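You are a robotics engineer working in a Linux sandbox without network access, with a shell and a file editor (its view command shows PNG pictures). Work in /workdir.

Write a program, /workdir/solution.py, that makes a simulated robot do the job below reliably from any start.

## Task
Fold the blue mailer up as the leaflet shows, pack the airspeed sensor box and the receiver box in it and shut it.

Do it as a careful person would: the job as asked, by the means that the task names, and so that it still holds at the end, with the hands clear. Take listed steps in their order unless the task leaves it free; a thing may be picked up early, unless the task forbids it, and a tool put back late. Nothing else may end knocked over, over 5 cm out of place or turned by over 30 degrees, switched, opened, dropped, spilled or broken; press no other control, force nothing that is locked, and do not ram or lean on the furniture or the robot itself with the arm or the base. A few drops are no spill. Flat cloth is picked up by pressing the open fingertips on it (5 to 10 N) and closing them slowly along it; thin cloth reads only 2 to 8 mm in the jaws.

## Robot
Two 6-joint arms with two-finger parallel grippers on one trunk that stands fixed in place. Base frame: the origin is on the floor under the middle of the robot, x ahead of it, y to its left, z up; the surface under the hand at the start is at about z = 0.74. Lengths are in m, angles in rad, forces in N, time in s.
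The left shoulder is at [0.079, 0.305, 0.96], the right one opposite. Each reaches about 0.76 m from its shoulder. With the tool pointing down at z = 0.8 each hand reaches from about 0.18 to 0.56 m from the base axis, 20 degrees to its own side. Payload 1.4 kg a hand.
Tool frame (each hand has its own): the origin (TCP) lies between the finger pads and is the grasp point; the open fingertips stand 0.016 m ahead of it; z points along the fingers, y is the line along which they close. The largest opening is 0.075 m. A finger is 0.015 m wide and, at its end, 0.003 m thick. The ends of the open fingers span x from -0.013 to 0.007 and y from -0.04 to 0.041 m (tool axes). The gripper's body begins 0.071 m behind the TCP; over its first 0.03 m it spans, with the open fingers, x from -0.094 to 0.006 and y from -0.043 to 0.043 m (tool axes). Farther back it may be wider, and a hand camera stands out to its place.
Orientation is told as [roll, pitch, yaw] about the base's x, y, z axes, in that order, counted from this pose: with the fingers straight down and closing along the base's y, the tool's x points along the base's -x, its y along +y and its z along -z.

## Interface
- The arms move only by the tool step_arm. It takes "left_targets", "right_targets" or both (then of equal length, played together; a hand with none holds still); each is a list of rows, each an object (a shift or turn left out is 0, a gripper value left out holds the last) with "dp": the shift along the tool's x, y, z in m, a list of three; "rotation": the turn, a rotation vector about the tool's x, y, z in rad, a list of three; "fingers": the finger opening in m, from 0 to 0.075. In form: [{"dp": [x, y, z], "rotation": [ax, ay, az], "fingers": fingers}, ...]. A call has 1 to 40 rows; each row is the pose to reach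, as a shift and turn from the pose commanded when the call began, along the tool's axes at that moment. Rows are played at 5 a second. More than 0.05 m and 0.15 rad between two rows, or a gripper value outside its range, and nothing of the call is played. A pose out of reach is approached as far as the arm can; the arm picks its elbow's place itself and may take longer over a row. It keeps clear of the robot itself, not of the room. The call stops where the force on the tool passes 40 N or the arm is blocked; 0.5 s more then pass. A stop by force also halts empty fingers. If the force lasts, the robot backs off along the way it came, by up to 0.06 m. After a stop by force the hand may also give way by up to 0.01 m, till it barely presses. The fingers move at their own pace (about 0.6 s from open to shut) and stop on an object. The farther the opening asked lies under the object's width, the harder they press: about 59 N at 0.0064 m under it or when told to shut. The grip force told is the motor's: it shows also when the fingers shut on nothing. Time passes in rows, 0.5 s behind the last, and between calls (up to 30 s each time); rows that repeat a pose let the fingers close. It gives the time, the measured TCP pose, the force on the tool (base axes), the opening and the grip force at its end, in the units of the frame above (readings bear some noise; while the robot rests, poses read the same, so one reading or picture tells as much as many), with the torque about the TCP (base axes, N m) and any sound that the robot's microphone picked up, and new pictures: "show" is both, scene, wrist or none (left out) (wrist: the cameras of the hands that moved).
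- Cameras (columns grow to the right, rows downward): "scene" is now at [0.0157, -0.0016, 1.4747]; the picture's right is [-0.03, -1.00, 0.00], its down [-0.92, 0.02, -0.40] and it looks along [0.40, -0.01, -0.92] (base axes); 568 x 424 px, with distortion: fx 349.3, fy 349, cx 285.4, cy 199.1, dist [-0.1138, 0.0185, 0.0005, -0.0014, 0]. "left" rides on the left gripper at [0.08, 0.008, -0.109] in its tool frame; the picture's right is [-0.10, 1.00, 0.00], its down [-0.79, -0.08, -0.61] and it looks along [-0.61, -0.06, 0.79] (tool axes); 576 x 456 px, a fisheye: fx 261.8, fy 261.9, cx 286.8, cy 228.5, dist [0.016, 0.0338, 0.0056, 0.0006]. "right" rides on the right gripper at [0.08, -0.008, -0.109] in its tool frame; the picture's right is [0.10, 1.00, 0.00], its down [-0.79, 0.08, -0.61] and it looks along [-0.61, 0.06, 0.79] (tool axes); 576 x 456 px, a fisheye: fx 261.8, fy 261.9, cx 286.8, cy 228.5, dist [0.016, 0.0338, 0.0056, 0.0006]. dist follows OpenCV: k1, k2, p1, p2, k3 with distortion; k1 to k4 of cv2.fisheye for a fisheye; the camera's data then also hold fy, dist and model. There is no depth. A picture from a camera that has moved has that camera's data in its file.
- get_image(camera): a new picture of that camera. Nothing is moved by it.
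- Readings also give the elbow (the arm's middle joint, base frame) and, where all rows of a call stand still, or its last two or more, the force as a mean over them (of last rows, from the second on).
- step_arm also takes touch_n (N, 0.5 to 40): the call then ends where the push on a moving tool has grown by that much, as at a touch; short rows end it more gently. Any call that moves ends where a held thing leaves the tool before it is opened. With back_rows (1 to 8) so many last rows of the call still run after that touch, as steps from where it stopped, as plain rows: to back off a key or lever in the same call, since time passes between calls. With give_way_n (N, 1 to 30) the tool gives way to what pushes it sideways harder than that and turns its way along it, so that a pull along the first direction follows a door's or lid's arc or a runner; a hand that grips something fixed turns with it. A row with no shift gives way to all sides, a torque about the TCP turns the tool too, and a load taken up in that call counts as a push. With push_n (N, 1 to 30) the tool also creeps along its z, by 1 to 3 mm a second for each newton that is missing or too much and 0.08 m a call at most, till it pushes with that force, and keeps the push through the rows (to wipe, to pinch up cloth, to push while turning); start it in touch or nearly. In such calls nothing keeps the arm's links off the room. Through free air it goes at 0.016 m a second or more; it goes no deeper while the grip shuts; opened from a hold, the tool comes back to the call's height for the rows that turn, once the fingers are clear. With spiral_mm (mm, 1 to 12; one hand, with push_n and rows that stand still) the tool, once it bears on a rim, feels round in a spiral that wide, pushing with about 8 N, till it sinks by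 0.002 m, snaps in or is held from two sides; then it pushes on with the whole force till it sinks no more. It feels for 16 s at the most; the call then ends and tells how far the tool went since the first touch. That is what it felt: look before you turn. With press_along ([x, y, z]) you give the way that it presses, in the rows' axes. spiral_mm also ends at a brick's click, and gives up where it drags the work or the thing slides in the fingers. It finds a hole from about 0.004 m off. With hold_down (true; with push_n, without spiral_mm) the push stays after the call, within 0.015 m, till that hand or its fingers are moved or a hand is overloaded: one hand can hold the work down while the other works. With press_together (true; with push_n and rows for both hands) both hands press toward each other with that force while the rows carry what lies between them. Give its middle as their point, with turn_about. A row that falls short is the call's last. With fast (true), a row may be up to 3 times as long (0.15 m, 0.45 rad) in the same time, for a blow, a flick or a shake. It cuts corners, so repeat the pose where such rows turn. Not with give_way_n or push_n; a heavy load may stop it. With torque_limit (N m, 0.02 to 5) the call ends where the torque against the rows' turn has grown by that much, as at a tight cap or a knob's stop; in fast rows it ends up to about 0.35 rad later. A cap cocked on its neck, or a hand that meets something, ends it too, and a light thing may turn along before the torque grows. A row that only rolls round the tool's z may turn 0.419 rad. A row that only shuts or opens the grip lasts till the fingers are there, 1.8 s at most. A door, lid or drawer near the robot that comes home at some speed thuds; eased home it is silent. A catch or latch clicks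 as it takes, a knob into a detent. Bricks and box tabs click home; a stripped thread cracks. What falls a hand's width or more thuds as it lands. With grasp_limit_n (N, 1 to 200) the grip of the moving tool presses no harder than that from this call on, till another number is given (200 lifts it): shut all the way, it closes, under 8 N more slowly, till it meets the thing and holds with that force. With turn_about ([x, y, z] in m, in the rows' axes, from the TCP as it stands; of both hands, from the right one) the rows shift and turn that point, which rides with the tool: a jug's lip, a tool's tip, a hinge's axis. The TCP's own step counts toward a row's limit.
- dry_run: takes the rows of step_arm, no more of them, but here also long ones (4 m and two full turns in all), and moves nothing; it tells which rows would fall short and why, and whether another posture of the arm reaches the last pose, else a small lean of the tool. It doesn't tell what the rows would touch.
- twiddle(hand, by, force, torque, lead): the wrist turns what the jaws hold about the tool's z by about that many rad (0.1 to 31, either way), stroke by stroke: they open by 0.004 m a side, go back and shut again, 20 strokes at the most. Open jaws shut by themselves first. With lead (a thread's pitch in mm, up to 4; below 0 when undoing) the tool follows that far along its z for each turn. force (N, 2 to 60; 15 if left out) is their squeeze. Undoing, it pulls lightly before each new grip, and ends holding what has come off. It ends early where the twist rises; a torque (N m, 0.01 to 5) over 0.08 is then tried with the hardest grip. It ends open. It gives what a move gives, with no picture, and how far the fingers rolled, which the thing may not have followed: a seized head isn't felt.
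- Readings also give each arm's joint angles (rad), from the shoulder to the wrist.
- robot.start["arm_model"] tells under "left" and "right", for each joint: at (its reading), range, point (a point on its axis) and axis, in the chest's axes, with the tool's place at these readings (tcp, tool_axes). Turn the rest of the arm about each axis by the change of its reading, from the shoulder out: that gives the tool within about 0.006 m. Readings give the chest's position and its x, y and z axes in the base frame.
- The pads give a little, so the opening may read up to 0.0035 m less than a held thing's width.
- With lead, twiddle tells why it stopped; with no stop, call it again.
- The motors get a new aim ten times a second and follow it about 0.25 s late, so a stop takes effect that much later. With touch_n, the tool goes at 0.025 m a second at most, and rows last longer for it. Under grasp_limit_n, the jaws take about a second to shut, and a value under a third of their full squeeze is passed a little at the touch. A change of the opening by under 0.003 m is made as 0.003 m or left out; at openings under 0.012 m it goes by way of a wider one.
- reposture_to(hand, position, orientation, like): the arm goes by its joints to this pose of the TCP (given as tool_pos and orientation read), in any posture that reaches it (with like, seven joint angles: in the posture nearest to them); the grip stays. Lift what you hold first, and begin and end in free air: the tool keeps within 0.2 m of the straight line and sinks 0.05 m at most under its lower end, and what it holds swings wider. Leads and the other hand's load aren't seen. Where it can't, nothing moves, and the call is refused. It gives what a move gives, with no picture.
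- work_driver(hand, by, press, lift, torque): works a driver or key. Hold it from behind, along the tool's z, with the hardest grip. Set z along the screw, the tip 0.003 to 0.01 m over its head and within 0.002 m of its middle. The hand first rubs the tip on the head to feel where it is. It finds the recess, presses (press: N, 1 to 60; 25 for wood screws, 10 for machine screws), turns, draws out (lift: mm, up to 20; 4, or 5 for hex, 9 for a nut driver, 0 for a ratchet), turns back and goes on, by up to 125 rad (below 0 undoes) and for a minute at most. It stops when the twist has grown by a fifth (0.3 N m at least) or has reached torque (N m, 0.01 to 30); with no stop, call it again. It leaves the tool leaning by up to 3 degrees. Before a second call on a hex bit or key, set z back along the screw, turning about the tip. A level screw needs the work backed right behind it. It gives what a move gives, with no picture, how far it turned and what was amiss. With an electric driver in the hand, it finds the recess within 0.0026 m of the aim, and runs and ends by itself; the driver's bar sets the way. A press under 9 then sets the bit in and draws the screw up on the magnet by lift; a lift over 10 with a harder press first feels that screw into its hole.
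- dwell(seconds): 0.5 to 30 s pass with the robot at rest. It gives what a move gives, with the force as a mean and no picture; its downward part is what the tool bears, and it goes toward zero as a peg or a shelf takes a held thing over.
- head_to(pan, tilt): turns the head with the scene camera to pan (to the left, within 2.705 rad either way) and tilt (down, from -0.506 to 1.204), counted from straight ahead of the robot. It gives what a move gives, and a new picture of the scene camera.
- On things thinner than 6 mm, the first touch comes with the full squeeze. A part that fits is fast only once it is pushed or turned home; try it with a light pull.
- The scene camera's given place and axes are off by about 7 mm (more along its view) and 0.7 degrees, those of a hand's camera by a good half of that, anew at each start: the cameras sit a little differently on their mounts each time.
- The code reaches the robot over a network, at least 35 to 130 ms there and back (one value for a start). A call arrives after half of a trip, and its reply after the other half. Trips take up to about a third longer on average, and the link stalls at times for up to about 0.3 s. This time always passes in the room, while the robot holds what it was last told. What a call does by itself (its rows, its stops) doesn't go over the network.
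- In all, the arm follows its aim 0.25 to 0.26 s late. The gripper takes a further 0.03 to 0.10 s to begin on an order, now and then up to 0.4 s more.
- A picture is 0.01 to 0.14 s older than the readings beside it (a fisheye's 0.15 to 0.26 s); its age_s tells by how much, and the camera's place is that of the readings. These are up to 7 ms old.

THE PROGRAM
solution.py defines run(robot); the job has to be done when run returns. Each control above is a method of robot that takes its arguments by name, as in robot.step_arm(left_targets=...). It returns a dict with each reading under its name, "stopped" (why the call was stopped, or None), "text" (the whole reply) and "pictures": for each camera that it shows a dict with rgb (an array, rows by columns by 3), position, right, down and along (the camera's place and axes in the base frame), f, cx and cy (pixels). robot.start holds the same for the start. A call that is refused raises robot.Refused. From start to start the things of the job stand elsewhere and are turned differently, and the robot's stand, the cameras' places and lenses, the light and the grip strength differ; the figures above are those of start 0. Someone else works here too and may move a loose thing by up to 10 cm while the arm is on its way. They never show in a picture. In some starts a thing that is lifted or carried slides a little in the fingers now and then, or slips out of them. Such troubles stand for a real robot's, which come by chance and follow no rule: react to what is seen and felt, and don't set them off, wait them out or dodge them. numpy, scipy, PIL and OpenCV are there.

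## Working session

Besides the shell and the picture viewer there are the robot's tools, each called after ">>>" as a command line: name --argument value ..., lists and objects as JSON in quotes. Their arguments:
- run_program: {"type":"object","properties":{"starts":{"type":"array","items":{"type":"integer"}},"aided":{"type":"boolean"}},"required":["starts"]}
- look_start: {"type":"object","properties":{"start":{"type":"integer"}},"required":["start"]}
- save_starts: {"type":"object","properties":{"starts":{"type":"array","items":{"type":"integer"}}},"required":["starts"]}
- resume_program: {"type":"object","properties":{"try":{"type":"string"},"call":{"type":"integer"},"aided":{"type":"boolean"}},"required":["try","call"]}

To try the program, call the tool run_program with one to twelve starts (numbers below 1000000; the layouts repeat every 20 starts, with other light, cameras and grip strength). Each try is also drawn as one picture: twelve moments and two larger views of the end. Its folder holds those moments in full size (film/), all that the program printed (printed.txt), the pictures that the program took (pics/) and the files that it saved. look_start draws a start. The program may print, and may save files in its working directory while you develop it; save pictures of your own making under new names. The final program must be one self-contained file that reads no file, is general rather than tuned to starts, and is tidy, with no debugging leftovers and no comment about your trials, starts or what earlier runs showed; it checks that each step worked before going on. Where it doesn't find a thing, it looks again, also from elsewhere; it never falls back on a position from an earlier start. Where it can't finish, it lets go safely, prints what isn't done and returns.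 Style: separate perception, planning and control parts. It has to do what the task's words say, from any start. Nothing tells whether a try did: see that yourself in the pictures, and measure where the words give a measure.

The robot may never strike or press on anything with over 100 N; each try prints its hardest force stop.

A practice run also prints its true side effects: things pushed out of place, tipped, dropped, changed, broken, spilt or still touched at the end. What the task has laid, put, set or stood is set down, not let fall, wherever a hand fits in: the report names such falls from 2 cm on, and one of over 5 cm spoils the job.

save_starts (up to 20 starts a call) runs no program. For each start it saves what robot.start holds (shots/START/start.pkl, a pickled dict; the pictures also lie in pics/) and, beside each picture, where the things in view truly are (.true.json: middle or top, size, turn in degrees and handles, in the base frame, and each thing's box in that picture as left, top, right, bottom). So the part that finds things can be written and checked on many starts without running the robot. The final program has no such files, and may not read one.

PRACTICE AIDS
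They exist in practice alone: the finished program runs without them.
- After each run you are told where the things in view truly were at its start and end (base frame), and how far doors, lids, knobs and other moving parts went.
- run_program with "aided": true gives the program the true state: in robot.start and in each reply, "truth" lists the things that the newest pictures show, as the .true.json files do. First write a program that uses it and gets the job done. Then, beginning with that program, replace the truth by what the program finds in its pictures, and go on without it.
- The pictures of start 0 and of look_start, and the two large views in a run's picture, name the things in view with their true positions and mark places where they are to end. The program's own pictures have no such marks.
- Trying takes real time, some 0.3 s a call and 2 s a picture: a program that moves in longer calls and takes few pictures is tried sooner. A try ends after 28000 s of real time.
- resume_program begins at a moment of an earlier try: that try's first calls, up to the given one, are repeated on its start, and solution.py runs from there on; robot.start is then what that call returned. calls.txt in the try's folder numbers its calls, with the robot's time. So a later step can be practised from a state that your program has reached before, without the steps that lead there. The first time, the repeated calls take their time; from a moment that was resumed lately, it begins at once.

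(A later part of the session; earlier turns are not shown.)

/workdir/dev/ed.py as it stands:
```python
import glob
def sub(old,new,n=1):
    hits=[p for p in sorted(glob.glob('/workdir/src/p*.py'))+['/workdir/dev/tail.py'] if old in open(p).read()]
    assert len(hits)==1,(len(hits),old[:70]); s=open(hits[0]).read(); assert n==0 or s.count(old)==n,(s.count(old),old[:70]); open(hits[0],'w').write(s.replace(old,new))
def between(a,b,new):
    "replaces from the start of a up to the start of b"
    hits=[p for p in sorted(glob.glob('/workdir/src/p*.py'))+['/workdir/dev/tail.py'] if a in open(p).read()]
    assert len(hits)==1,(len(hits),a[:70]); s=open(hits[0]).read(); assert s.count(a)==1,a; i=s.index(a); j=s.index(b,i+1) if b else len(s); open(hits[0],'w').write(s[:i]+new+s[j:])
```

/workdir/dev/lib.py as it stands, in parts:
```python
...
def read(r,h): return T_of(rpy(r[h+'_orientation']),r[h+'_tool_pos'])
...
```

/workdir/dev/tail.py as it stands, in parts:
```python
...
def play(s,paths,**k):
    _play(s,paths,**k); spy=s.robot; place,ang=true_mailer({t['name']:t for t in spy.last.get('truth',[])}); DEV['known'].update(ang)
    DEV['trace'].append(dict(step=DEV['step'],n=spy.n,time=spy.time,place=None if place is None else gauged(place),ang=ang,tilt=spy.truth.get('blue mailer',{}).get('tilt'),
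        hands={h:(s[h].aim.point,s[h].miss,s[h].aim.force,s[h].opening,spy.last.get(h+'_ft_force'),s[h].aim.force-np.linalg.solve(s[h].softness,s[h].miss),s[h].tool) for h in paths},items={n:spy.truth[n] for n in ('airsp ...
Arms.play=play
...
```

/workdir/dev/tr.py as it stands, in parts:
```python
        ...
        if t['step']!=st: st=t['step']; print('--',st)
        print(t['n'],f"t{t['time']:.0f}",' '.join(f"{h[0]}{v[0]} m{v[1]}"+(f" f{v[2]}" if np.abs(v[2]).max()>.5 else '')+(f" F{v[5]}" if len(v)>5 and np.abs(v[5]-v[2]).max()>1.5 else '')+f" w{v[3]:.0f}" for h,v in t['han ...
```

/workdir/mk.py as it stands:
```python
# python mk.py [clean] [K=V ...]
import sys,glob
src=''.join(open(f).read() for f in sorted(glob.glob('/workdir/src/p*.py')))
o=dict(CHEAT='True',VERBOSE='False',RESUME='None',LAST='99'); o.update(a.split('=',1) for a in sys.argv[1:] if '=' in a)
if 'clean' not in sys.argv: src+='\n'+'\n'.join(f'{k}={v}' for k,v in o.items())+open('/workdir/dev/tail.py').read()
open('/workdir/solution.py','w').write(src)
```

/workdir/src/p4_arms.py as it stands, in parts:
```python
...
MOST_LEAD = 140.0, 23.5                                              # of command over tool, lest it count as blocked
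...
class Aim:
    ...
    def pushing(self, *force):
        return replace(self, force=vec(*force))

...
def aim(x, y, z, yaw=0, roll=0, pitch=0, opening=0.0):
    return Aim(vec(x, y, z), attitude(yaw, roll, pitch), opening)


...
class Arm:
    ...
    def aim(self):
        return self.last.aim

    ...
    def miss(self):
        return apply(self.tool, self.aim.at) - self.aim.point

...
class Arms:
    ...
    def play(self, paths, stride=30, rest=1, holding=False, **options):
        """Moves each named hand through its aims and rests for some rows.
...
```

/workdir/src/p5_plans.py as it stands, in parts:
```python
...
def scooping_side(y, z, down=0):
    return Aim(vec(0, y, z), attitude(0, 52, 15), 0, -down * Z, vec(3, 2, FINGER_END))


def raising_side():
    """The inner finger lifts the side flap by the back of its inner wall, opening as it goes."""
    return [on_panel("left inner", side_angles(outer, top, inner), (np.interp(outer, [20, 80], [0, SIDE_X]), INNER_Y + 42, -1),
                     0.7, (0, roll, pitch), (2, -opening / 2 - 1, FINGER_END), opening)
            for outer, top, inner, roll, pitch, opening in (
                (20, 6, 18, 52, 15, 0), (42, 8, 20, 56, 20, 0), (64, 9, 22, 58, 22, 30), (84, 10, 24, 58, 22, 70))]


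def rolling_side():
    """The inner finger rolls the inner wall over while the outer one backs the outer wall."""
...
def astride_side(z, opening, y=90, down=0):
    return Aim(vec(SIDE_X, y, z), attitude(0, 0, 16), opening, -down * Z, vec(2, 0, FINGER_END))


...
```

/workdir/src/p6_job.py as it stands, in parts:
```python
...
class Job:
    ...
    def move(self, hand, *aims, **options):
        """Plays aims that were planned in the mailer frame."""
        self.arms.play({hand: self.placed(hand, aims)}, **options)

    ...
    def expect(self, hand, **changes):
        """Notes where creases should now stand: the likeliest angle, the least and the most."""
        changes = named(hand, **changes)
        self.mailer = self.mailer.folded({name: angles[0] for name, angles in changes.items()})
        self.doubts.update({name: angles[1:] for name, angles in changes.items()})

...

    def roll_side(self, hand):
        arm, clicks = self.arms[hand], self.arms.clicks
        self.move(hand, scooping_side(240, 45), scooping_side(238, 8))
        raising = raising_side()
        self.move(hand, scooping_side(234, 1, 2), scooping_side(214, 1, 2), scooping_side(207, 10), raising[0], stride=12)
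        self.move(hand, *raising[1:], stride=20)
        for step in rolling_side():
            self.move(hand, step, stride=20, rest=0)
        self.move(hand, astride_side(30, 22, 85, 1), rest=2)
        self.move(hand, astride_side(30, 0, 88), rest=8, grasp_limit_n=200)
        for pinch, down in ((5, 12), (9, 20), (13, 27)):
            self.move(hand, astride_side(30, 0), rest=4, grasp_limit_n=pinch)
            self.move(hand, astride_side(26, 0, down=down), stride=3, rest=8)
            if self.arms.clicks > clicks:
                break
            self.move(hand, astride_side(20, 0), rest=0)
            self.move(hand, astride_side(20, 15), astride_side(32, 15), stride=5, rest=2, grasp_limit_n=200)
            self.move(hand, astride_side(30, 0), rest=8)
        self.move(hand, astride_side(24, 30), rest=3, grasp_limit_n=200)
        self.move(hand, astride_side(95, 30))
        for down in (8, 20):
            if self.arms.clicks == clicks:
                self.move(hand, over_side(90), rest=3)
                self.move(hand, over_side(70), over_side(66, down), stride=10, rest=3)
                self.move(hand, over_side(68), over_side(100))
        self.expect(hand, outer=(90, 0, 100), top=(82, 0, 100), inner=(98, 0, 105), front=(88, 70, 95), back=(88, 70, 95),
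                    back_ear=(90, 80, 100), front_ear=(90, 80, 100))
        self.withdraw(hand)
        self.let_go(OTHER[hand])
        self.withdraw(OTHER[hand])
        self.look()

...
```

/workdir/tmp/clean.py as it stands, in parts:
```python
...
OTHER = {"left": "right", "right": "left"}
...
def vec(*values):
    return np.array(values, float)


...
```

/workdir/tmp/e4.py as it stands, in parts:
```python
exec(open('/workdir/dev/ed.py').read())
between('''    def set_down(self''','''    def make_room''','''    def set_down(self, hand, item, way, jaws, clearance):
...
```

```bash
cd /workdir; python dev/tr.py 081_start7 155 192; python dev/tr.py 084_start3 183 190; grep -n "def rolling_side" -A 14 runs/081_start7/solution.py | head -20
```

```text
-- fold_ears left
155 t419 l[409 196 40] m[1 1 -2] w0 |   lFE=94
156 t423 l[485 185 53] m[-0 -0 -2] w0 |   B=83 L=-1
157 t428 l[345 152 53] m[-2 1 0] w0 |   F=84
158 t430 l[404 215 100] m[0 -1 0] w0 |   
159 t432 l[350 180 140] m[-0 -0 -1] w75 |   
-- pry_side left
162 t436 l[386 255 30] m[-1 -1 1] w50 |   
164 t439 l[391 243 0] m[-0 -5 -0] f[2 -10 -4] w50 |   
165 t443 l[388 258 79] m[0 -0 -0] w50 |   lI=13 lP=1
-- roll_side left
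168 t446 l[393 259 8] m[-1 1 -1] w0 |   
169 t449 l[403 212 53] m[-2 -0 -2] f[0 -0 1] w0 |   lI=24 lP=9 lO=15
170 t451 l[407 102 109] m[-1 -2 -0] f[0 -1 -0] w71 |   lP=11 lI=27 lO=82 lBE=88
171 t452 l[412 80 93] m[-0 -1 -1] f[0 -1 -1] w61 |   lP=19 lI=36 lO=91 lBE=94
172 t453 l[414 74 75] m[0 -2 3] f[0 -1 -1] w55 |   lP=41 lI=39 lFE=95
173 t455 l[413 76 58] m[1 -5 5] f[0 -1 -1] w47 |   lP=61
174 t456 l[412 83 44] m[3 -5 7] f[0 -1 -1] F[1 -1 -3] w35 |   lP=85 lFE=94 lI=40 lBE=91
175 t457 l[410 90 36] m[3 -5 7] f[0 -1 -1] F[1 -1 -3] w25 |   lP=88 lI=58
176 t459 l[407 105 30] m[4 -3 4] f[0 0 -1] w21 |   lFE=90 lI=72 lP=90 lO=89 lBE=90
177 t462 l[406 108 30] m[3 -2 4] w8 |   lI=111 lP=69
178 t463 l[405 110 30] m[4 -3 5] w9 |   
179 t467 l[405 110 26] m[3 -2 -1] f[0 0 -12] w9 |   lI=100 lP=80 F=87 B=87
180 t469 l[405 110 24] m[2 -0 1] w30 |   
181 t470 l[405 110 95] m[1 1 0] w30 |   
182 t473 l[347 177 140] m[-1 -0 -1] w74 |   
183 t476 r[462 -10 110] m[1 -1 -0] w0 |   
184 t479 r[404 -148 140] m[-2 0 -1] w75 |   B=86 F=89
-- pry_side right
187 t482 l[444 68 103] m[0 -1 1] w0 |   B=88 F=88
189 t484 l[444 69 28] m[0 1 1] w0 |   
190 t487 l[444 69 5] m[-7 3 -5] f[0 0 -22] w0 |   
191 t491 r[496 -204 30] m[-1 -1 0] w50 |   
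-- pry_side left
184 t473 l[403 255 30] m[-1 1 0] w50 |   
186 t476 l[405 242 0] m[-1 -5 -0] f[0 -10 -4] w51 |   
187 t480 l[404 258 80] m[1 -0 -0] w50 |   lI=15
-- roll_side left
190 t483 l[410 257 8] m[-1 1 -0] w0 |   
1121:def rolling_side():
1122-    """The inner finger rolls the inner wall over while the outer one backs the outer wall."""
1123-    path = []
1124-    for top, inner, height in ((16, 48, 44), (18, 72, 40), (18, 95, 36), (20, 115, 32), (22, 128, 30)):
1125-        angles = side_angles(87, top, inner)
1126-        finger = on_panel("left inner", angles, (SIDE_X, INNER_Y + 42, -0.5), 0, (), Z)
1127-        _, out, up = on_panel("left outer", angles, (0, SIDE_Y + height, 0), 0, (), Z).point - finger.point
1128-        opening = np.hypot(out, up)
1129-        path.append(Aim(finger.point, attitude(0, np.degrees(np.arctan2(-up, out)), 19), opening,
1130-                        vec(0, -1, -1), vec(2, -opening / 2, FINGER_END)))
1131-    return path
1132-
1133-
1134-def astride_side(z, opening, y=90, down=0):
1135-    return Aim(vec(SIDE_X, y, z), attitude(0, 0, 16), opening, -down * Z, vec(2, 0, FINGER_END))
```

```bash
cd /workdir; cat > tmp/e5.py <<'EOF'
exec(open('/workdir/dev/ed.py').read())
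between('''    def roll_side(self''','''        self.expect(hand, outer=(90''','''    def roll_side(self, hand):
        arm, clicks = self.arms[hand], self.arms.clicks
        self.arms.play({OTHER[hand]: [self.arms[OTHER[hand]].aim.pushing(0, 0, -13)]}, rest=0)
        self.move(hand, scooping_side(240, 45), scooping_side(238, 8))
        raising = raising_side()
        self.move(hand, scooping_side(234, 1, 2), scooping_side(214, 1, 2), scooping_side(207, 10), raising[0], stride=12)
        self.move(hand, *raising[1:], stride=20)
        for step in rolling_side():
            self.move(hand, step, stride=20, rest=0)
        self.move(hand, astride_side(30, 26, 83, 3), astride_side(17, 28, 82, 3), stride=10, rest=2)
        for _ in range(3):
            self.move(hand, astride_side(17, 0, 88), rest=8, grasp_limit_n=200)
            if arm.opening < 10.5:
                break
            self.move(hand, astride_side(14, 24, 84, 2), rest=3)
        for pinch in (5, 8, 5):
            self.move(hand, astride_side(17, 14), astride_side(36, 14), stride=8, rest=2, grasp_limit_n=200)
            self.move(hand, astride_side(36, 0), rest=6)
            self.move(hand, astride_side(36, 0), rest=3, grasp_limit_n=pinch)
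            for down in range(2 * pinch - 2, 2 * pinch + 14, 3):
                self.move(hand, astride_side(36, 0, down=down), rest=2)
                if self.arms.clicks > clicks or arm.miss[2] < -18:
                    break
            self.move(hand, astride_side(36 + arm.miss[2], 0), rest=1)
            if self.arms.clicks > clicks:
                break
        self.move(hand, astride_side(arm.aim.point[2], 30), rest=3, grasp_limit_n=200)
        self.move(hand, astride_side(95, 30))
''')
sub('''vec(0, -1, -1), vec(2, -opening / 2''','''vec(0, -1, -1 - (inner > 80)), vec(2, -opening / 2''')
sub("s[h].opening,spy.last.get(h+'_ft_force')","s[h].opening,spy.last.get(h+'_finger_force')")
EOF
python tmp/e5.py; python - <<'EOF'
s=open('/workdir/dev/tr.py').read()
s=s.replace('''f" w{v[3]:.0f}"''','''f" w{v[3]:.0f}"+(f" g{v[4]:.0f}" if np.isscalar(v[4]) and v[3]>1 and v[4]>1.5 else '')''')
open('/workdir/dev/tr.py','w').write(s)
EOF
python mk.py LAST=11 RESUME="('084_start10',189)"
```

```text
(no output)
```

>>> resume_program --try "084_start10" --call 189 --aided true

```text
start 10: the program ran to its end; ended at 543 s after 27 calls; force stops 0; side effects: none; picture: runs/085_start10/film.png
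truly, at the start (base frame, m): blue mailer middle [0.247, -0.039, 0.741], turned -82.0 degrees; airspeed sensor box middle [0.432, 0.213, 0.749], turned 91.0 degrees; blue mailer inside top [0.251, -0.039, 0.743], turned -82.0 degrees; receiver box middle [0.446, -0.272, 0.749], turned 84.0 degrees; blue mailer left outer wall middle [0.229, 0.084, 0.741], turned to -0.0 degrees (shut 90.0, open 0.0); blue mailer left back ear middle [0.316, 0.087, 0.741], turned to 0.0 degrees (shut 90.0, open 0.0); blue mailer left wall top middle [0.224, 0.119, 0.741], turned to 0.0 degrees (shut 90.0, open 0.0); blue mailer left inner wall middle [0.219, 0.153, 0.741], turned to 0.0 degrees (shut 90.0, open 0.0); blue mailer back wall middle [0.334, -0.027, 0.741], turned to -0.0 degrees (shut 90.0, open 0.0); battery pack middle [0.307, -0.465, 0.75], turned -86.0 degrees; blue mailer left front ear middle [0.145, 0.062, 0.741], turned to -0.0 degrees (shut 90.0, open 0.0); blue mailer left lid wing middle [0.405, 0.09, 0.741], turned to 0.0 degrees (shut 90.0, open 0.0); blue mailer front wall middle [0.16, -0.052, 0.741], turned to 0.0 degrees (shut 90.0, open 0.0); blue mailer lid middle [0.42, -0.014, 0.741], turned to -0.0 degrees (shut 90.0, open 0.0); clamp bar middle [0.287, -0.615, 0.746], turned -90.0 degrees; autopilot middle [0.412, -0.465, 0.748], turned -180.0 degrees
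truly, at the end (base frame, m): blue mailer middle [0.412, -0.029, 0.741], turned -89.0 degrees; airspeed sensor box middle [0.512, 0.242, 0.749], turned 180.0 degrees; blue mailer inside top [0.416, -0.029, 0.743], turned -89.0 degrees; receiver box middle [0.508, -0.288, 0.749], turned 0.0 degrees; blue mailer left wall top middle [0.41, 0.061, 0.805], turned to 79.6 degrees (shut 90.0, open 0.0); blue mailer right front ear middle [0.381, -0.117, 0.773], turned to 95.5 degrees (shut 90.0, open 0.0); blue mailer left lid wing middle [0.472, 0.078, 0.86], turned to 0.5 degrees (shut 90.0, open 0.0); blue mailer right lid wing middle [0.476, -0.133, 0.86], turned to 0.1 degrees (shut 90.0, open 0.0); blue mailer left outer wall middle [0.41, 0.065, 0.773], turned to 89.6 degrees (shut 90.0, open 0.0); blue mailer left inner wall middle [0.41, 0.058, 0.775], turned to 99.6 degrees (shut 90.0, open 0.0); blue mailer right wall top middle [0.415, -0.189, 0.742], turned to -0.1 degrees (shut 90.0, open 0.0); blue mailer right inner wall middle [0.416, -0.223, 0.742], turned to 0.1 degrees (shut 90.0, open 0.0); blue mailer right outer wall middle [0.414, -0.154, 0.742], turned to 0.4 degrees (shut 90.0, open 0.0); blue mailer right back ear middle [0.446, -0.115, 0.773], turned to 96.8 degrees (shut 90.0, open 0.0); trailing edge strip middle [0.32, 0.298, 0.76], turned 0.0 degrees; blue mailer front wall middle [0.354, -0.03, 0.773], turned to 87.7 degrees (shut 90.0, open 0.0)
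truly, parts that move: blue mailer left outer wall turns from 90 (shut) to 0 (open) degrees: -0 at the start, -0 to 90.8 on the way, 89.6 at the end; blue mailer left back ear turns from 90 (shut) to 0 (open) degrees: 0 at the start, -13.1 to 158.5 on the way, 89.5 at the end; blue mailer left wall top turns from 90 (shut) to 0 (open) degrees: 0 at the start, 0 to 91.2 on the way, 79.6 at the end; blue mailer left inner wall turns from 90 (shut) to 0 (open) degrees: 0 at the start, 0 to 112.1 on the way, 99.6 at the end; blue mailer back wall turns from 90 (shut) to 0 (open) degrees: -0 at the start, -0 to 87.6 on the way, 87.6 at the end; blue mailer left front ear turns from 90 (shut) to 0 (open) degrees: -0 at the start, -16.8 to 161.8 on the way, 89.5 at the end; blue mailer left lid wing turns from 90 (shut) to 0 (open) degrees: 0 at the start, -7.3 to 42.1 on the way, 0.5 at the end; blue mailer front wall turns from 90 (shut) to 0 (open) degrees: 0 at the start, 0 to 142.4 on the way, 87.7 at the end
10 roll_side left @189 t0
  !! 208 ['heard: click, click']
  look 216 [411.  -29.7   0.8] lP=80 lO=90 lI=100 lBE=90 B=87 F=87  ERR lP=-6
```

```bash
cd /workdir; python dev/tr.py 085_start10 190 260; python dev/tr.py 084_start3 320 336; python dev/tr.py 084_start10 266 280;  python dev/tr.py 084_start10 320 336; python dev/tr.py 084_start0 285 327
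```

```text
-- roll_side left
190 t496 r[417 -69 5] m[-2 -1 1] f[0 0 -13] w0 | (412 -28 0.8)  rBE=97 rFE=96 B=84 F=85 lI=15 L=-1
191 t499 l[405 211 8] m[-1 -0 -1] w0 |   
192 t502 l[406 164 53] m[-1 0 -2] f[0 -0 1] w0 |   lI=25 lP=8 lO=15 lFE=97 lBE=95
193 t504 l[387 55 109] m[2 -1 3] f[0 -1 -0] w70 |   lP=10 lI=29 lO=80
194 t505 l[387 32 93] m[1 -0 2] f[0 -1 -1] w61 |   lP=16 lI=38 lO=91
195 t507 l[387 26 75] m[2 -2 5] f[0 -1 -1] w55 |   lP=37 lI=41
196 t508 l[387 28 58] m[2 -5 3] f[0 -1 -2] w47 |   lP=61 lI=44
197 t510 l[387 35 44] m[2 -4 5] f[0 -1 -2] w35 |   lP=86 lI=43
198 t511 l[387 43 36] m[2 -5 6] f[0 -1 -2] w26 g2 |   lFE=94 lP=89 lI=59 lBE=94
199 t514 l[387 55 17] m[2 -3 -1] f[0 0 -3] w28 |   lFE=90 lI=71 lO=89 lP=91 lBE=90
200 t516 l[387 61 17] m[2 -2 -0] w8 g54 | (412 -29 1.4)  lO=90 lI=112 lP=68
201 t518 l[387 63 36] m[2 -2 -2] w14 |   lI=107 lP=70
202 t520 l[387 63 36] m[2 -2 -2] w8 g54 |   lI=111
203 t522 l[387 63 36] m[2 -2 -2] w9 g8 |   
204 t524 l[387 63 36] m[1 -2 -3] f[0 0 -8] w9 g8 |   
205 t525 l[387 63 36] m[1 -2 -3] f[0 0 -11] w9 g9 |   
206 t526 l[387 63 36] m[-0 -2 -4] f[0 0 -14] F[-0 1 -12] w9 g6 |   lI=104 lP=76
207 t528 l[387 63 36] m[-1 -2 -10] f[0 0 -17] F[-1 1 -13] w9 g6 |   lI=100 lP=80
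208 t529 l[387 63 36] m[-3 -1 -15] f[0 0 -20] F[-1 1 -14] w9 g6 |   B=87 F=87
209 t532 l[387 63 21] m[0 -3 1] w9 g6 |   
210 t533 l[387 63 21] m[0 -2 0] w30 |   
211 t535 l[387 63 95] m[-1 -1 1] w30 |   
212 t537 l[336 138 140] m[-1 -1 -0] w75 |   B=88 F=88
213 t540 r[417 -69 110] m[1 -0 1] w0 |   
214 t543 r[340 -192 140] m[-1 -1 -1] w75 |   
-- fold_tuck
321 t773 l[485 71 216] m[1 -0 -1] w40 |   
322 t775 l[485 71 216] m[1 -1 -1] w2 |   L=-0 F=89
323 t779 l[439 69 176] m[-2 -3 3] f[0 0 -4] w2 | (428 20 0.4) tilt1 T=78 L=7 rI=66 rW=94 rO=40
325 t791 l[447 69 199] m[1 -1 -0] f[0 0 -1] w2 | (427 19 1.7)  T=52 L=3 B=88
326 t792 l[447 69 199] m[0 0 -0] w40 |   T=45 L=1 rI=64
327 t794 l[415 115 220] m[1 -1 -1] w40 |   
-- shut
330 t798 l[452 29 215] m[1 -1 -2] w60 |   
332 t805 l[421 28 66] m[48 -6 36] f[0 0 -6] F[-5 -1 -10] w51 | (378 15 0.1) tilt14 L=-2 T=129 B=90 rP=50 rI=69 rFE=90
333 t807 l[422 28 126] m[-3 6 -7] F[0 -0 2] w52 | (347 32 -0.4) tilt8 L=-6 T=113 rI=66
334 t810 l[354 181 140] m[-4 -0 -3] w75 | (350 111 26.4)  T=88 L=-2 B=89 rP=51 rI=63
-- fold_wing left
267 t657 r[403 -59 103] m[1 1 1] w0 |   B=88
269 t658 r[405 -59 28] m[-0 1 1] w0 |   
270 t662 r[405 -59 5] m[-3 0 -1] f[0 0 -20] w0 |   
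271 t665 l[489 102 128] m[-1 -3 -0] w0 |   
272 t668 l[461 19 129] m[30 26 8] f[2 -0 -0] F[-3 -4 -0] w0 | (416 -36 -1.1)  lW=52 B=90 L=2 lI=68 T=-2
274 t686 l[401 126 130] m[-0 -1 1] w0 | (406 -35 4.9)  B=91 lW=28 lP=49 L=-3
275 t690 l[340 139 140] m[-2 1 -0] w75 |   
276 t692 r[405 -59 110] m[2 -0 1] w0 | (407 -34 4.9)  L=-2
277 t694 r[360 -59 115] m[-0 -0 -0] w0 |   
278 t696 r[348 -191 140] m[1 -0 -0] w75 |   lO=51 B=89
-- fold_tuck
321 t796 r[484 -76 215] m[-0 -0 -1] w40 |   
322 t798 r[484 -76 215] m[-0 -0 -1] w2 |  tilt1 L=-2
323 t802 r[428 -81 176] m[-2 2 6] f[0 0 -4] w2 | (412 -34 6.9) tilt1 T=76 L=8 lW=22
325 t814 r[435 -80 199] m[0 1 -0] f[0 0 -1] w2 | (410 -32 4.5)  T=51 L=4
326 t816 r[435 -80 199] m[1 1 1] w40 |   T=44 L=1
327 t817 r[409 -130 220] m[1 0 1] w40 |   
-- shut
330 t821 r[435 -39 216] m[-1 2 -1] w60 |   T=46 B=88
331 t828 r[402 -41 66] m[52 11 43] f[0 0 -6] F[-5 1 -12] w43 | (395 -30 4.1) tilt7 L=8 T=133 B=90 lP=46 lI=72
332 t830 r[403 -41 126] m[1 -4 -4] w41 | (326 -48 5.1) tilt11 L=-2 T=136 lI=69
333 t832 r[352 -201 140] m[0 3 2] w75 | (350 -141 -23.2)  T=82 L=4 B=88 lI=66
-- pack white
286 t718 l[558 150 95] m[-1 1 -0] w75 |   
287 t719 l[545 116 75] m[-2 -1 -2] w75 |   
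289 t722 l[544 115 5] m[-2 0 -0] w68 |   
290 t725 l[544 115 5] m[-2 -0 -1] w47 |   
291 t731 l[407 -64 98] m[-1 2 0] w47 |   
292 t734 l[407 -64 10] m[-1 2 2] f[0 0 -1] w47 |   
293 t735 l[407 -64 10] m[-0 3 2] w55 | (414 -93 -3.6)  
294 t737 l[407 -64 110] m[0 0 -2] w55 |   
295 t738 l[337 -64 125] m[1 -1 -2] w55 |   
296 t741 l[353 78 140] m[0 1 -1] w75 |   F=89
-- pack yellow
299 t744 r[500 -349 95] m[1 -3 1] w75 |   
300 t748 r[515 -364 75] m[2 -0 0] w75 |   F=88
302 t751 r[515 -366 5] m[0 -0 0] w62 |   F=89
303 t754 r[515 -366 5] m[1 -0 0] w41 |   
305 t764 r[405 -120 98] m[3 1 -1] w41 |   F=88
306 t766 r[405 -120 10] m[-0 -0 2] f[0 0 -1] w41 |   
307 t768 r[405 -120 10] m[0 -2 3] w49 | (415 -91 -3.6)  
308 t770 r[405 -120 110] m[0 -3 0] w49 |   
309 t771 r[335 -120 125] m[-1 -2 -2] w49 |   
310 t774 r[333 -254 140] m[-1 2 -1] w75 |   F=87
-- fold_tuck
313 t778 r[472 -144 216] m[1 0 0] w40 |   
314 t780 r[472 -144 216] m[1 -0 -1] w2 |   L=1
315 t784 r[428 -141 176] m[-3 7 11] f[0 0 -4] w2 | (425 -93 0.9) tilt3 T=72 L=9
317 t796 r[436 -141 199] m[1 2 1] f[0 0 -1] w2 | (423 -89 -2.3)  T=49 L=4 lO=42 B=90 F=88
318 t798 r[436 -141 199] m[1 0 1] w40 |   T=41 L=1
319 t800 r[403 -187 220] m[-2 -0 -2] w40 |   
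-- shut
322 t803 r[449 -101 217] m[0 1 -1] w60 |   F=87
323 t810 r[415 -100 66] m[2 -0 0] f[0 0 -6] w40 | (439 -89 -1.1)  L=91 T=88 F=88 B=91
324 t812 r[416 -100 126] m[1 -2 -1] w40 |   
325 t814 r[346 -252 140] m[-1 -0 -2] w75 |   
```

```bash
cd /workdir
python mk.py
```

```text
(no output)
```

>>> run_program --starts '[5,8,11,14]' --aided true

```text
start 5: the program ran to its end; ended at 750 s after 317 calls; force stops 0; side effects: none; picture: runs/086_start5/film.png
truly, at the start (base frame, m): blue mailer middle [0.263, 0.073, 0.741], turned -114.0 degrees; airspeed sensor box middle [0.463, 0.262, 0.749], turned -119.0 degrees; blue mailer inside top [0.267, 0.071, 0.743], turned -114.0 degrees; receiver box middle [0.35, -0.213, 0.749], turned 40.0 degrees; blue mailer left inner wall middle [0.343, 0.25, 0.741], turned to 0.0 degrees (shut 90.0, open 0.0); blue mailer left wall top middle [0.329, 0.219, 0.741], turned to 0.0 degrees (shut 90.0, open 0.0); blue mailer left outer wall middle [0.315, 0.187, 0.741], turned to -0.0 degrees (shut 90.0, open 0.0); blue mailer left front ear middle [0.232, 0.213, 0.741], turned to -0.0 degrees (shut 90.0, open 0.0); trailing edge strip middle [0.317, 0.412, 0.76], turned 0.0 degrees; blue mailer left back ear middle [0.39, 0.142, 0.741], turned to 0.0 degrees (shut 90.0, open 0.0); blue mailer right back ear middle [0.295, -0.067, 0.741], turned to 0.0 degrees (shut 90.0, open 0.0); blue mailer right outer wall middle [0.212, -0.041, 0.741], turned to -0.0 degrees (shut 90.0, open 0.0); blue mailer right wall top middle [0.198, -0.073, 0.741], turned to 0.0 degrees (shut 90.0, open 0.0); blue mailer right inner wall middle [0.184, -0.104, 0.741], turned to 0.0 degrees (shut 90.0, open 0.0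); leading edge strip middle [0.317, 0.475, 0.765], turned 0.0 degrees; blue mailer right lid wing middle [0.38, -0.095, 0.741], turned to 0.0 degrees (shut 90.0, open 0.0)
truly, at the end (base frame, m): blue mailer middle [0.43, 0.014, 0.741], turned -90.0 degrees; airspeed sensor box middle [0.42, 0.045, 0.752], turned -180.0 degrees; blue mailer inside top [0.434, 0.014, 0.743], turned -90.0 degrees; receiver box middle [0.42, -0.017, 0.752], turned 1.0 degrees; blue mailer tuck flap middle [0.463, 0.014, 0.934], turned to 42.2 degrees (shut 90.0, open 0.0); blue mailer left lid wing middle [0.46, 0.094, 0.859], turned to 94.1 degrees (shut 90.0, open 0.0); blue mailer right wall top middle [0.431, -0.077, 0.805], turned to 80.3 degrees (shut 90.0, open 0.0); blue mailer right lid wing middle [0.462, -0.067, 0.859], turned to 93.9 degrees (shut 90.0, open 0.0); blue mailer right front ear middle [0.399, -0.077, 0.772], turned to 89.5 degrees (shut 90.0, open 0.0); blue mailer left wall top middle [0.429, 0.104, 0.805], turned to 79.6 degrees (shut 90.0, open 0.0); blue mailer lid middle [0.484, 0.014, 0.859], turned to 1.4 degrees (shut 90.0, open 0.0); blue mailer right outer wall middle [0.431, -0.08, 0.773], turned to 89.6 degrees (shut 90.0, open 0.0); blue mailer right inner wall middle [0.431, -0.073, 0.775], turned to 99.0 degrees (shut 90.0, open 0.0); blue mailer left inner wall middle [0.429, 0.1, 0.775], turned to 99.7 degrees (shut 90.0, open 0.0); blue mailer left outer wall middle [0.429, 0.107, 0.773], turned to 89.6 degrees (shut 90.0, open 0.0); blue mailer front wall middle [0.373, 0.013, 0.773], turned to 89.5 degrees (shut 90.0, open 0.0)
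truly, parts that move: blue mailer left inner wall turns from 90 (shut) to 0 (open) degrees: 0 at the start, 0 to 111.8 on the way, 99.7 at the end; blue mailer left wall top turns from 90 (shut) to 0 (open) degrees: 0 at the start, 0 to 91.6 on the way, 79.6 at the end; blue mailer left outer wall turns from 90 (shut) to 0 (open) degrees: -0 at the start, -0 to 90.8 on the way, 89.6 at the end; blue mailer left front ear turns from 90 (shut) to 0 (open) degrees: -0 at the start, -17.9 to 159.5 on the way, 89.5 at the end; blue mailer left back ear turns from 90 (shut) to 0 (open) degrees: 0 at the start, -13.5 to 157.9 on the way, 89.5 at the end; blue mailer right back ear turns from 90 (shut) to 0 (open) degrees: 0 at the start, -13.5 to 158.1 on the way, 89.5 at the end; blue mailer right outer wall turns from 90 (shut) to 0 (open) degrees: -0 at the start, -9.2 to 90.5 on the way, 89.6 at the end; blue mailer right wall top turns from 90 (shut) to 0 (open) degrees: 0 at the start, -0.2 to 99 on the way, 80.3 at the end
0 survey @0 t0
   [264.9  74.  -24.3] [268.  18.   5.] [array([465.5, 263. ,  60.8]), array([ 351., -212.,   40.])]
1 arrange @33 t37
2 pry_wing @67 t105
  look 77 [267.2  18.    5.6] lW=10 
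3 raise_back_wall @78 t124
4 tilt_floor @91 t148
  look 94 [429.   16.2  -0.5] lW=12 F=2 L=10 B=58 
  look 104 [425.2  12.1  -0.9] L=8 B=53 
5 fold_back_wall @104 t170
  look 106 [427.3  15.6  -0.5]   PLACE-ERR[-2.8 -3.9 -0.1]
  look 123 [418.1  16.2   1.4] lW=1 B=82 
6 fold_front_wall @123 t229
  look 146 [419.5  15.8   1.6] B=82 F=85  ERR lFE=7 rFE=7
7 fold_ears right @146 t292
  look 167 [418.3  16.4   1.4] rFE=99 rBE=95 B=74 F=77 
8 fold_ears left @167 t383
  look 188 [417.1  16.5   2. ] B=84 F=86 lFE=96 lBE=95 
9 pry_side left @188 t476
  look 194 [417.1  16.4   1.5] lI=16 lP=0 
10 roll_side left @194 t487
  !! 212 ['heard: click, click']
  look 220 [420.5  14.1   1.5] lP=80 lO=90 lI=100 lBE=90 F=88 B=88  ERR lP=-10 lBE=-9
11 pry_side right @220 t531
  look 230 [421.6  15.4   1.7] rI=7 rP=5  PLACE-ERR[-6.1 -0.5  0.7]
12 roll_side right @230 t549
  !! 246 ['heard: click, click']
  look 254 [421.9  15.3   1.7] rP=80 rFE=90 rO=90 rI=99 rBE=90 F=89 B=89  ERR rP=-6 rBE=-8
13 fold_wing left @254 t591
  look 268 [419.9  14.8   1.7] lW=94 L=-2 
14 fold_wing right @268 t633
  look 282 [420.   16.3   1.8] rW=94 L=-2 
15 pack white @282 t675
16 pack yellow @295 t700
17 fold_tuck @308 t725
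  look 317 [432.3  14.4   0.8] T=42 L=1 
18 shut @317 t750
FAILED 317 Trouble("a place is out of the left arm's reach")

start 8: the program ran to its end; ended at 549 s after 230 calls; force stops 1, the hardest at 40 N; side effects: spares right side is still touched; spares right inner is still touched; spares flap is still touched; picture: runs/086_start8/film.png
truly, at the start (base frame, m): blue mailer middle [0.273, 0.013, 0.741], turned -97.0 degrees; airspeed sensor box middle [0.512, 0.215, 0.749], turned 42.0 degrees; blue mailer inside top [0.277, 0.013, 0.743], turned -97.0 degrees; receiver box middle [0.42, -0.215, 0.749], turned 17.0 degrees; carbon tube middle [0.317, 0.512, 0.759], turned 0.0 degrees; spruce stringer middle [0.317, 0.472, 0.758], turned 0.0 degrees; leading edge strip middle [0.317, 0.425, 0.765], turned 0.0 degrees; strip holder middle [0.317, 0.43, 0.75], turned -90.0 degrees; trailing edge strip middle [0.317, 0.362, 0.76], turned 0.0 degrees; battery pack middle [0.307, -0.415, 0.75], turned -86.0 degrees; clamp bar middle [0.287, -0.565, 0.746], turned -90.0 degrees; autopilot middle [0.412, -0.415, 0.748], turned -180.0 degrees; satellite antenna middle [0.502, -0.415, 0.773], turned -90.0 degrees; antenna holder middle [0.502, -0.415, 0.75], turned -90.0 degrees; blue mailer right inner wall middle [0.249, -0.179, 0.741], turned to 0.0 degrees (shut 90.0, open 0.0); peg strip middle [0.287, -0.715, 0.749], turned -90.0 degrees
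truly, at the end (base frame, m): blue mailer middle [0.405, 0.016, 0.743], turned -93.0 degrees; airspeed sensor box middle [0.528, 0.198, 0.749], turned -81.0 degrees; receiver box middle [0.504, -0.265, 0.749], turned 0.0 degrees; blue mailer right front ear middle [0.368, -0.073, 0.773], turned to 89.5 degrees (shut 90.0, open 0.0); blue mailer right outer wall middle [0.4, -0.078, 0.773], turned to 89.9 degrees (shut 90.0, open 0.0); blue mailer right inner wall middle [0.401, -0.072, 0.776], turned to 107.6 degrees (shut 90.0, open 0.0); blue mailer right wall top middle [0.401, -0.075, 0.806], turned to 72.6 degrees (shut 90.0, open 0.0); blue mailer left inner wall middle [0.409, 0.102, 0.777], turned to 99.7 degrees (shut 90.0, open 0.0); blue mailer left outer wall middle [0.41, 0.109, 0.776], turned to 89.6 degrees (shut 90.0, open 0.0); blue mailer right back ear middle [0.433, -0.076, 0.773], turned to 89.5 degrees (shut 90.0, open 0.0); blue mailer left wall top middle [0.41, 0.105, 0.808], turned to 79.5 degrees (shut 90.0, open 0.0); blue mailer back wall middle [0.463, 0.012, 0.774], turned to 87.5 degrees (shut 90.0, open 0.0); blue mailer front wall middle [0.347, 0.018, 0.774], turned to 87.6 degrees (shut 90.0, open 0.0); blue mailer right lid wing middle [0.462, -0.094, 0.859], turned to 0.1 degrees (shut 90.0, open 0.0); blue mailer lid middle [0.468, 0.011, 0.861], turned to -0.8 degrees (shut 90.0, open 0.0); blue mailer left lid wing middle [0.472, 0.116, 0.862], turned to 2.9 degrees (shut 90.0, open 0.0)
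truly, parts that move: blue mailer right inner wall turns from 90 (shut) to 0 (open) degrees: 0 at the start, 0 to 107.6 on the way, 107.6 at the end; blue mailer right back ear turns from 90 (shut) to 0 (open) degrees: 0 at the start, -11.3 to 155.9 on the way, 89.5 at the end; blue mailer left wall top turns from 90 (shut) to 0 (open) degrees: 0 at the start, 0 to 90.7 on the way, 79.5 at the end; blue mailer right wall top turns from 90 (shut) to 0 (open) degrees: 0 at the start, -0.1 to 98.9 on the way, 72.6 at the end; blue mailer left inner wall turns from 90 (shut) to 0 (open) degrees: 0 at the start, 0 to 111.7 on the way, 99.7 at the end; blue mailer left outer wall turns from 90 (shut) to 0 (open) degrees: -0 at the start, -0 to 90.8 on the way, 89.6 at the end; blue mailer right outer wall turns from 90 (shut) to 0 (open) degrees: -0 at the start, -7.4 to 90.5 on the way, 89.9 at the end; blue mailer left back ear turns from 90 (shut) to 0 (open) degrees: 0 at the start, -11.3 to 156.6 on the way, 89.5 at the end
0 survey @0 t0
   [274.3  12.3  -6.9] [268.   0.   5.] [array([515., 214.,  43.]), array([ 422. , -215.5,   17. ])]
1 arrange @33 t38
2 pry_wing @57 t90
  look 67 [267.   10.1   3.1] lW=13 
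3 raise_back_wall @68 t109
4 tilt_floor @81 t133
  look 84 [419.    8.7  -5.5] lW=16 F=2 L=13 B=57 
  look 94 [410.5  10.3  -4.2] L=9 B=51 
5 fold_back_wall @94 t155
  look 113 [400.6  13.3  -2. ] lW=3 B=82 
6 fold_front_wall @113 t214
  look 115 [403.   14.   -1.6]   PLACE-ERR[ 2.5 -3.2 -1.1]
  look 136 [401.7  13.4  -1.8] B=82 F=85  ERR rFE=6 lFE=6
7 fold_ears right @136 t276
  look 157 [400.7  13.6  -1.8] rFE=95 rBE=94 B=75 F=78  ERR F=-8
8 fold_ears left @157 t366
  look 178 [400.7  15.3  -1.6] B=83 F=85 lFE=97 lBE=94 
9 pry_side left @178 t459
  look 184 [400.4  15.2  -2.1] lI=16 lP=0 
10 roll_side left @184 t470
  !! 201 ['heard: click, click']
  look 209 [404.4  11.6  -2.4] lP=80 lO=90 lI=100 lBE=90 F=88 B=87 
11 pry_side right @209 t512
  look 211 [405.   13.   -1.6]   PLACE-ERR[-4.4 -2.7 -0.6]
  look 219 [404.9  13.2  -1.8] rI=6 rP=5  PLACE-ERR[-4.5  0.   0.3]
12 roll_side right @219 t530
  !! 230 ['stops so far: 1, the hardest at 40 N', 'stopped in row 3 (left hand): the force on the tool passed its limit at 40 N (the readings are from after the ']
FAILED 230 Trouble('stopped in row 3 (left hand): the force on the tool passed its limit at 40 N (the readings are from after the stop); the commanded pose is now the measured one')

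start 11: the program ran to its end; ended at 559 s after 236 calls; force stops 1, the hardest at 40 N; side effects: spares is still touched; spares right side is still touched; spares right inner is still touched; spares flap is still touched; picture: runs/086_start11/film.png
truly, at the start (base frame, m): blue mailer middle [0.281, -0.11, 0.741], turned -106.0 degrees; airspeed sensor box middle [0.466, 0.136, 0.749], turned -101.0 degrees; blue mailer inside top [0.285, -0.112, 0.743], turned -106.0 degrees; receiver box middle [0.516, -0.346, 0.749], turned -24.0 degrees; carbon tube middle [0.317, 0.412, 0.759], turned 0.0 degrees; spruce stringer middle [0.317, 0.372, 0.758], turned 0.0 degrees; leading edge strip middle [0.317, 0.325, 0.765], turned 0.0 degrees; blue mailer right lid wing middle [0.42, -0.26, 0.741], turned to 0.0 degrees (shut 90.0, open 0.0); blue mailer right back ear middle [0.333, -0.245, 0.741], turned to 0.0 degrees (shut 90.0, open 0.0); strip holder middle [0.317, 0.33, 0.75], turned -90.0 degrees; blue mailer right wall top middle [0.237, -0.264, 0.741], turned to 0.0 degrees (shut 90.0, open 0.0); blue mailer right inner wall middle [0.227, -0.297, 0.741], turned to 0.0 degrees (shut 90.0, open 0.0); trailing edge strip middle [0.317, 0.262, 0.76], turned 0.0 degrees; blue mailer right outer wall middle [0.247, -0.23, 0.741], turned to -0.0 degrees (shut 90.0, open 0.0); blue mailer lid middle [0.449, -0.159, 0.741], turned to -0.0 degrees (shut 90.0, open 0.0); blue mailer back wall middle [0.366, -0.135, 0.741], turned to -0.0 degrees (shut 90.0, open 0.0)
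truly, at the end (base frame, m): blue mailer middle [0.415, -0.077, 0.742], turned -90.0 degrees; airspeed sensor box middle [0.508, 0.186, 0.749], turned -178.0 degrees; receiver box middle [0.513, -0.346, 0.749], turned 1.0 degrees; blue mailer right front ear middle [0.383, -0.167, 0.773], turned to 89.5 degrees (shut 90.0, open 0.0); blue mailer right outer wall middle [0.416, -0.17, 0.773], turned to 89.8 degrees (shut 90.0, open 0.0); blue mailer right inner wall middle [0.416, -0.164, 0.776], turned to 105.5 degrees (shut 90.0, open 0.0); blue mailer right wall top middle [0.416, -0.167, 0.806], turned to 74.7 degrees (shut 90.0, open 0.0); blue mailer left inner wall middle [0.415, 0.01, 0.775], turned to 99.6 degrees (shut 90.0, open 0.0); blue mailer right back ear middle [0.449, -0.166, 0.773], turned to 89.5 degrees (shut 90.0, open 0.0); blue mailer left outer wall middle [0.415, 0.017, 0.773], turned to 89.6 degrees (shut 90.0, open 0.0); blue mailer back wall middle [0.473, -0.076, 0.773], turned to 87.8 degrees (shut 90.0, open 0.0); blue mailer left wall top middle [0.415, 0.014, 0.805], turned to 79.6 degrees (shut 90.0, open 0.0); blue mailer front wall middle [0.358, -0.077, 0.773], turned to 87.9 degrees (shut 90.0, open 0.0); blue mailer lid middle [0.48, -0.076, 0.859], turned to -3.2 degrees (shut 90.0, open 0.0); blue mailer right lid wing middle [0.481, -0.181, 0.86], turned to 0.1 degrees (shut 90.0, open 0.0); blue mailer left lid wing middle [0.479, 0.029, 0.859], turned to -0.2 degrees (shut 90.0, open 0.0)
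truly, parts that move: blue mailer right lid wing turns from 90 (shut) to 0 (open) degrees: 0 at the start, 0 to 0.1 on the way, 0.1 at the end; blue mailer right back ear turns from 90 (shut) to 0 (open) degrees: 0 at the start, -13 to 156.9 on the way, 89.5 at the end; blue mailer right wall top turns from 90 (shut) to 0 (open) degrees: 0 at the start, -0.2 to 98.8 on the way, 74.7 at the end; blue mailer right inner wall turns from 90 (shut) to 0 (open) degrees: 0 at the start, 0 to 105.5 on the way, 105.5 at the end; blue mailer right outer wall turns from 90 (shut) to 0 (open) degrees: -0 at the start, -9.2 to 90.5 on the way, 89.8 at the end; blue mailer lid turns from 90 (shut) to 0 (open) degrees: -0 at the start, -3.2 to 11.2 on the way, -3.2 at the end; blue mailer back wall turns from 90 (shut) to 0 (open) degrees: -0 at the start, -0 to 87.9 on the way, 87.8 at the end; blue mailer left inner wall turns from 90 (shut) to 0 (open) degrees: 0 at the start, 0 to 111.7 on the way, 99.6 at the end
0 survey @0 t0
   [ 281.  -110.5  -16.2] [268. -84.   5.] [array([466.5, 134. ,  77. ]), array([ 517.5, -347.5,  154.8])]
1 arrange @33 t38
2 pry_wing @62 t97
  look 72 [268.5 -81.9   5.4] lW=11 
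3 raise_back_wall @73 t116
4 tilt_floor @86 t140
  look 89 [425.6 -85.9  -2. ] lW=13 F=2 L=11 B=58 
  look 99 [417.8 -88.   -2.5] L=8 B=52 
5 fold_back_wall @99 t162
  look 118 [412.9 -83.4  -0.8] lW=-0 B=84 
6 fold_front_wall @118 t221
  look 141 [413.6 -83.6  -0.5] B=83 F=84 
7 fold_ears right @141 t284
  look 162 [413.  -83.3  -0.4] rFE=98 rBE=94 B=75 F=77  ERR rFE=-11 F=-9
8 fold_ears left @162 t374
  look 183 [413.  -83.2   0.2] B=84 F=84 lBE=94 lFE=93 
9 pry_side left @183 t468
  look 189 [413.6 -83.3  -0.1] lI=13 lP=1 
10 roll_side left @189 t478
  !! 207 ['heard: click, click']
  look 215 [415.2 -85.8  -0.2] lP=80 lO=90 lI=100 lBE=90 F=88 B=87 
11 pry_side right @215 t523
  look 225 [416.2 -84.7   0.3] rI=6 rP=6  PLACE-ERR[-5.7  0.2  0.5]
12 roll_side right @225 t540
  !! 236 ['stops so far: 1, the hardest at 40 N', 'stopped in row 2 (left hand): the force on the tool passed its limit at 40 N (the readings are from after the ']
FAILED 236 Trouble('stopped in row 2 (left hand): the force on the tool passed its limit at 40 N (the readings are from after the stop); the commanded pose is now the measured one')

start 14: the program ran to its end; ended at 764 s after 309 calls; force stops 0; side effects: none; picture: runs/086_start14/film.png
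truly, at the start (base frame, m): blue mailer middle [0.28, 0.036, 0.741], turned -59.0 degrees; airspeed sensor box middle [0.553, 0.279, 0.749], turned -20.0 degrees; blue mailer inside top [0.284, 0.038, 0.743], turned -59.0 degrees; receiver box middle [0.566, -0.058, 0.749], turned -102.0 degrees; carbon tube middle [0.367, 0.562, 0.759], turned 0.0 degrees; spruce stringer middle [0.367, 0.522, 0.758], turned 0.0 degrees; leading edge strip middle [0.367, 0.475, 0.765], turned 0.0 degrees; strip holder middle [0.367, 0.48, 0.75], turned -90.0 degrees; trailing edge strip middle [0.367, 0.412, 0.76], turned 0.0 degrees; blue mailer right front ear middle [0.265, -0.107, 0.741], turned to -0.0 degrees (shut 90.0, open 0.0); blue mailer right outer wall middle [0.344, -0.071, 0.741], turned to -0.0 degrees (shut 90.0, open 0.0); blue mailer front wall middle [0.205, -0.009, 0.741], turned to 0.0 degrees (shut 90.0, open 0.0); blue mailer right wall top middle [0.362, -0.101, 0.741], turned to 0.0 degrees (shut 90.0, open 0.0); blue mailer right inner wall middle [0.38, -0.13, 0.741], turned to 0.0 degrees (shut 90.0, open 0.0); blue mailer right back ear middle [0.414, -0.018, 0.741], turned to 0.0 degrees (shut 90.0, open 0.0); blue mailer back wall middle [0.356, 0.082, 0.741], turned to -0.0 degrees (shut 90.0, open 0.0)
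truly, at the end (base frame, m): airspeed sensor box middle [0.426, 0.046, 0.752], turned 0.0 degrees; blue mailer inside top [0.444, 0.015, 0.743], turned -89.0 degrees; receiver box middle [0.43, -0.016, 0.752], turned -178.0 degrees; blue mailer left wall top middle [0.439, 0.105, 0.805], turned to 79.7 degrees (shut 90.0, open 0.0); blue mailer right wall top middle [0.441, -0.075, 0.805], turned to 80.4 degrees (shut 90.0, open 0.0); blue mailer left lid wing middle [0.437, 0.096, 0.789], turned to 91.5 degrees (shut 90.0, open 0.0); blue mailer left outer wall middle [0.439, 0.109, 0.773], turned to 89.6 degrees (shut 90.0, open 0.0); blue mailer right lid wing middle [0.439, -0.065, 0.789], turned to 94.1 degrees (shut 90.0, open 0.0); blue mailer right outer wall middle [0.441, -0.078, 0.773], turned to 89.6 degrees (shut 90.0, open 0.0); blue mailer tuck flap middle [0.387, 0.014, 0.791], turned to 96.8 degrees (shut 90.0, open 0.0); blue mailer lid middle [0.441, 0.015, 0.812], turned to 81.6 degrees (shut 90.0, open 0.0); blue mailer front wall middle [0.383, 0.014, 0.773], turned to 89.0 degrees (shut 90.0, open 0.0); battery pack middle [0.357, -0.365, 0.75], turned -86.0 degrees; trailing edge strip middle [0.367, 0.412, 0.76], turned 0.0 degrees; autopilot middle [0.462, -0.365, 0.748], turned -180.0 degrees; satellite antenna middle [0.552, -0.365, 0.773], turned -90.0 degrees
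truly, parts that move: blue mailer right front ear turns from 90 (shut) to 0 (open) degrees: -0 at the start, -11.9 to 160.1 on the way, 89.5 at the end; blue mailer right outer wall turns from 90 (shut) to 0 (open) degrees: -0 at the start, -7.6 to 90.5 on the way, 89.6 at the end; blue mailer front wall turns from 90 (shut) to 0 (open) degrees: 0 at the start, 0 to 140.6 on the way, 89 at the end; blue mailer right wall top turns from 90 (shut) to 0 (open) degrees: 0 at the start, -0.2 to 98.7 on the way, 80.4 at the end; blue mailer right inner wall turns from 90 (shut) to 0 (open) degrees: 0 at the start, 0 to 107.9 on the way, 98.8 at the end; blue mailer right back ear turns from 90 (shut) to 0 (open) degrees: 0 at the start, -15.1 to 159.2 on the way, 89.5 at the end; blue mailer back wall turns from 90 (shut) to 0 (open) degrees: -0 at the start, -0 to 91 on the way, 90.9 at the end; blue mailer left back ear turns from 90 (shut) to 0 (open) degrees: 0 at the start, -15.1 to 157.6 on the way, 89.5 at the end
0 survey @0 t0
   [280.  35.  31.] [268.  18.   5.] [array([555.5, 280. , 163. ]), array([566. , -57. ,  77.2])]
1 arrange @33 t41
2 pry_wing @53 t84
  look 63 [267.6  18.    5.7] lW=12 
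3 raise_back_wall @64 t104
4 tilt_floor @77 t129
  look 80 [427.5  16.   -0.9] lW=12 F=2 L=12 B=58  PLACE-ERR[-2.1  4.4 -0.1]
  look 90 [423.6  16.7   0.4] L=8 B=54 
5 fold_back_wall @90 t152
  look 109 [418.   18.1   1.6] lW=2 B=84 
6 fold_front_wall @109 t212
  look 132 [418.6  18.    1.7] B=84 F=84 
7 fold_ears right @132 t277
  look 153 [417.4  18.    1.7] rFE=96 rBE=96 B=75 F=76  ERR rFE=-6 F=-5
8 fold_ears left @153 t369
  look 174 [416.7  17.6   1.8] B=84 F=84 lBE=94 lFE=95 
9 pry_side left @174 t463
  look 180 [417.4  17.9   1.4] lI=16 lP=2 
10 roll_side left @180 t474
  !! 198 ['heard: click, click']
  look 206 [420.3  15.9   1.4] lP=80 lO=90 lBE=90 F=88 lI=100 B=87 
11 pry_side right @206 t521
  look 216 [416.4  17.5   2.2] rI=14 rP=1 
12 roll_side right @216 t539
  !! 232 ['heard: click, click']
  look 240 [421.7  17.    1.8] rP=80 rFE=90 rO=90 rI=99 rBE=90 F=89 B=89  ERR rP=-8 rBE=-8
13 fold_wing left @240 t582
  look 254 [419.4  16.    1.8] lW=92 
14 fold_wing right @254 t625
  look 268 [419.1  17.3   1.9] rW=94  ERR rW=6
15 pack white @268 t668
16 pack yellow @281 t695
17 fold_tuck @294 t723
  look 303 [432.9  14.4   1.4] T=42 L=1 
18 shut @303 t749
  look 309 [440.5  15.1   0.7] lW=92 T=97 L=82  ERR T=-11
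```

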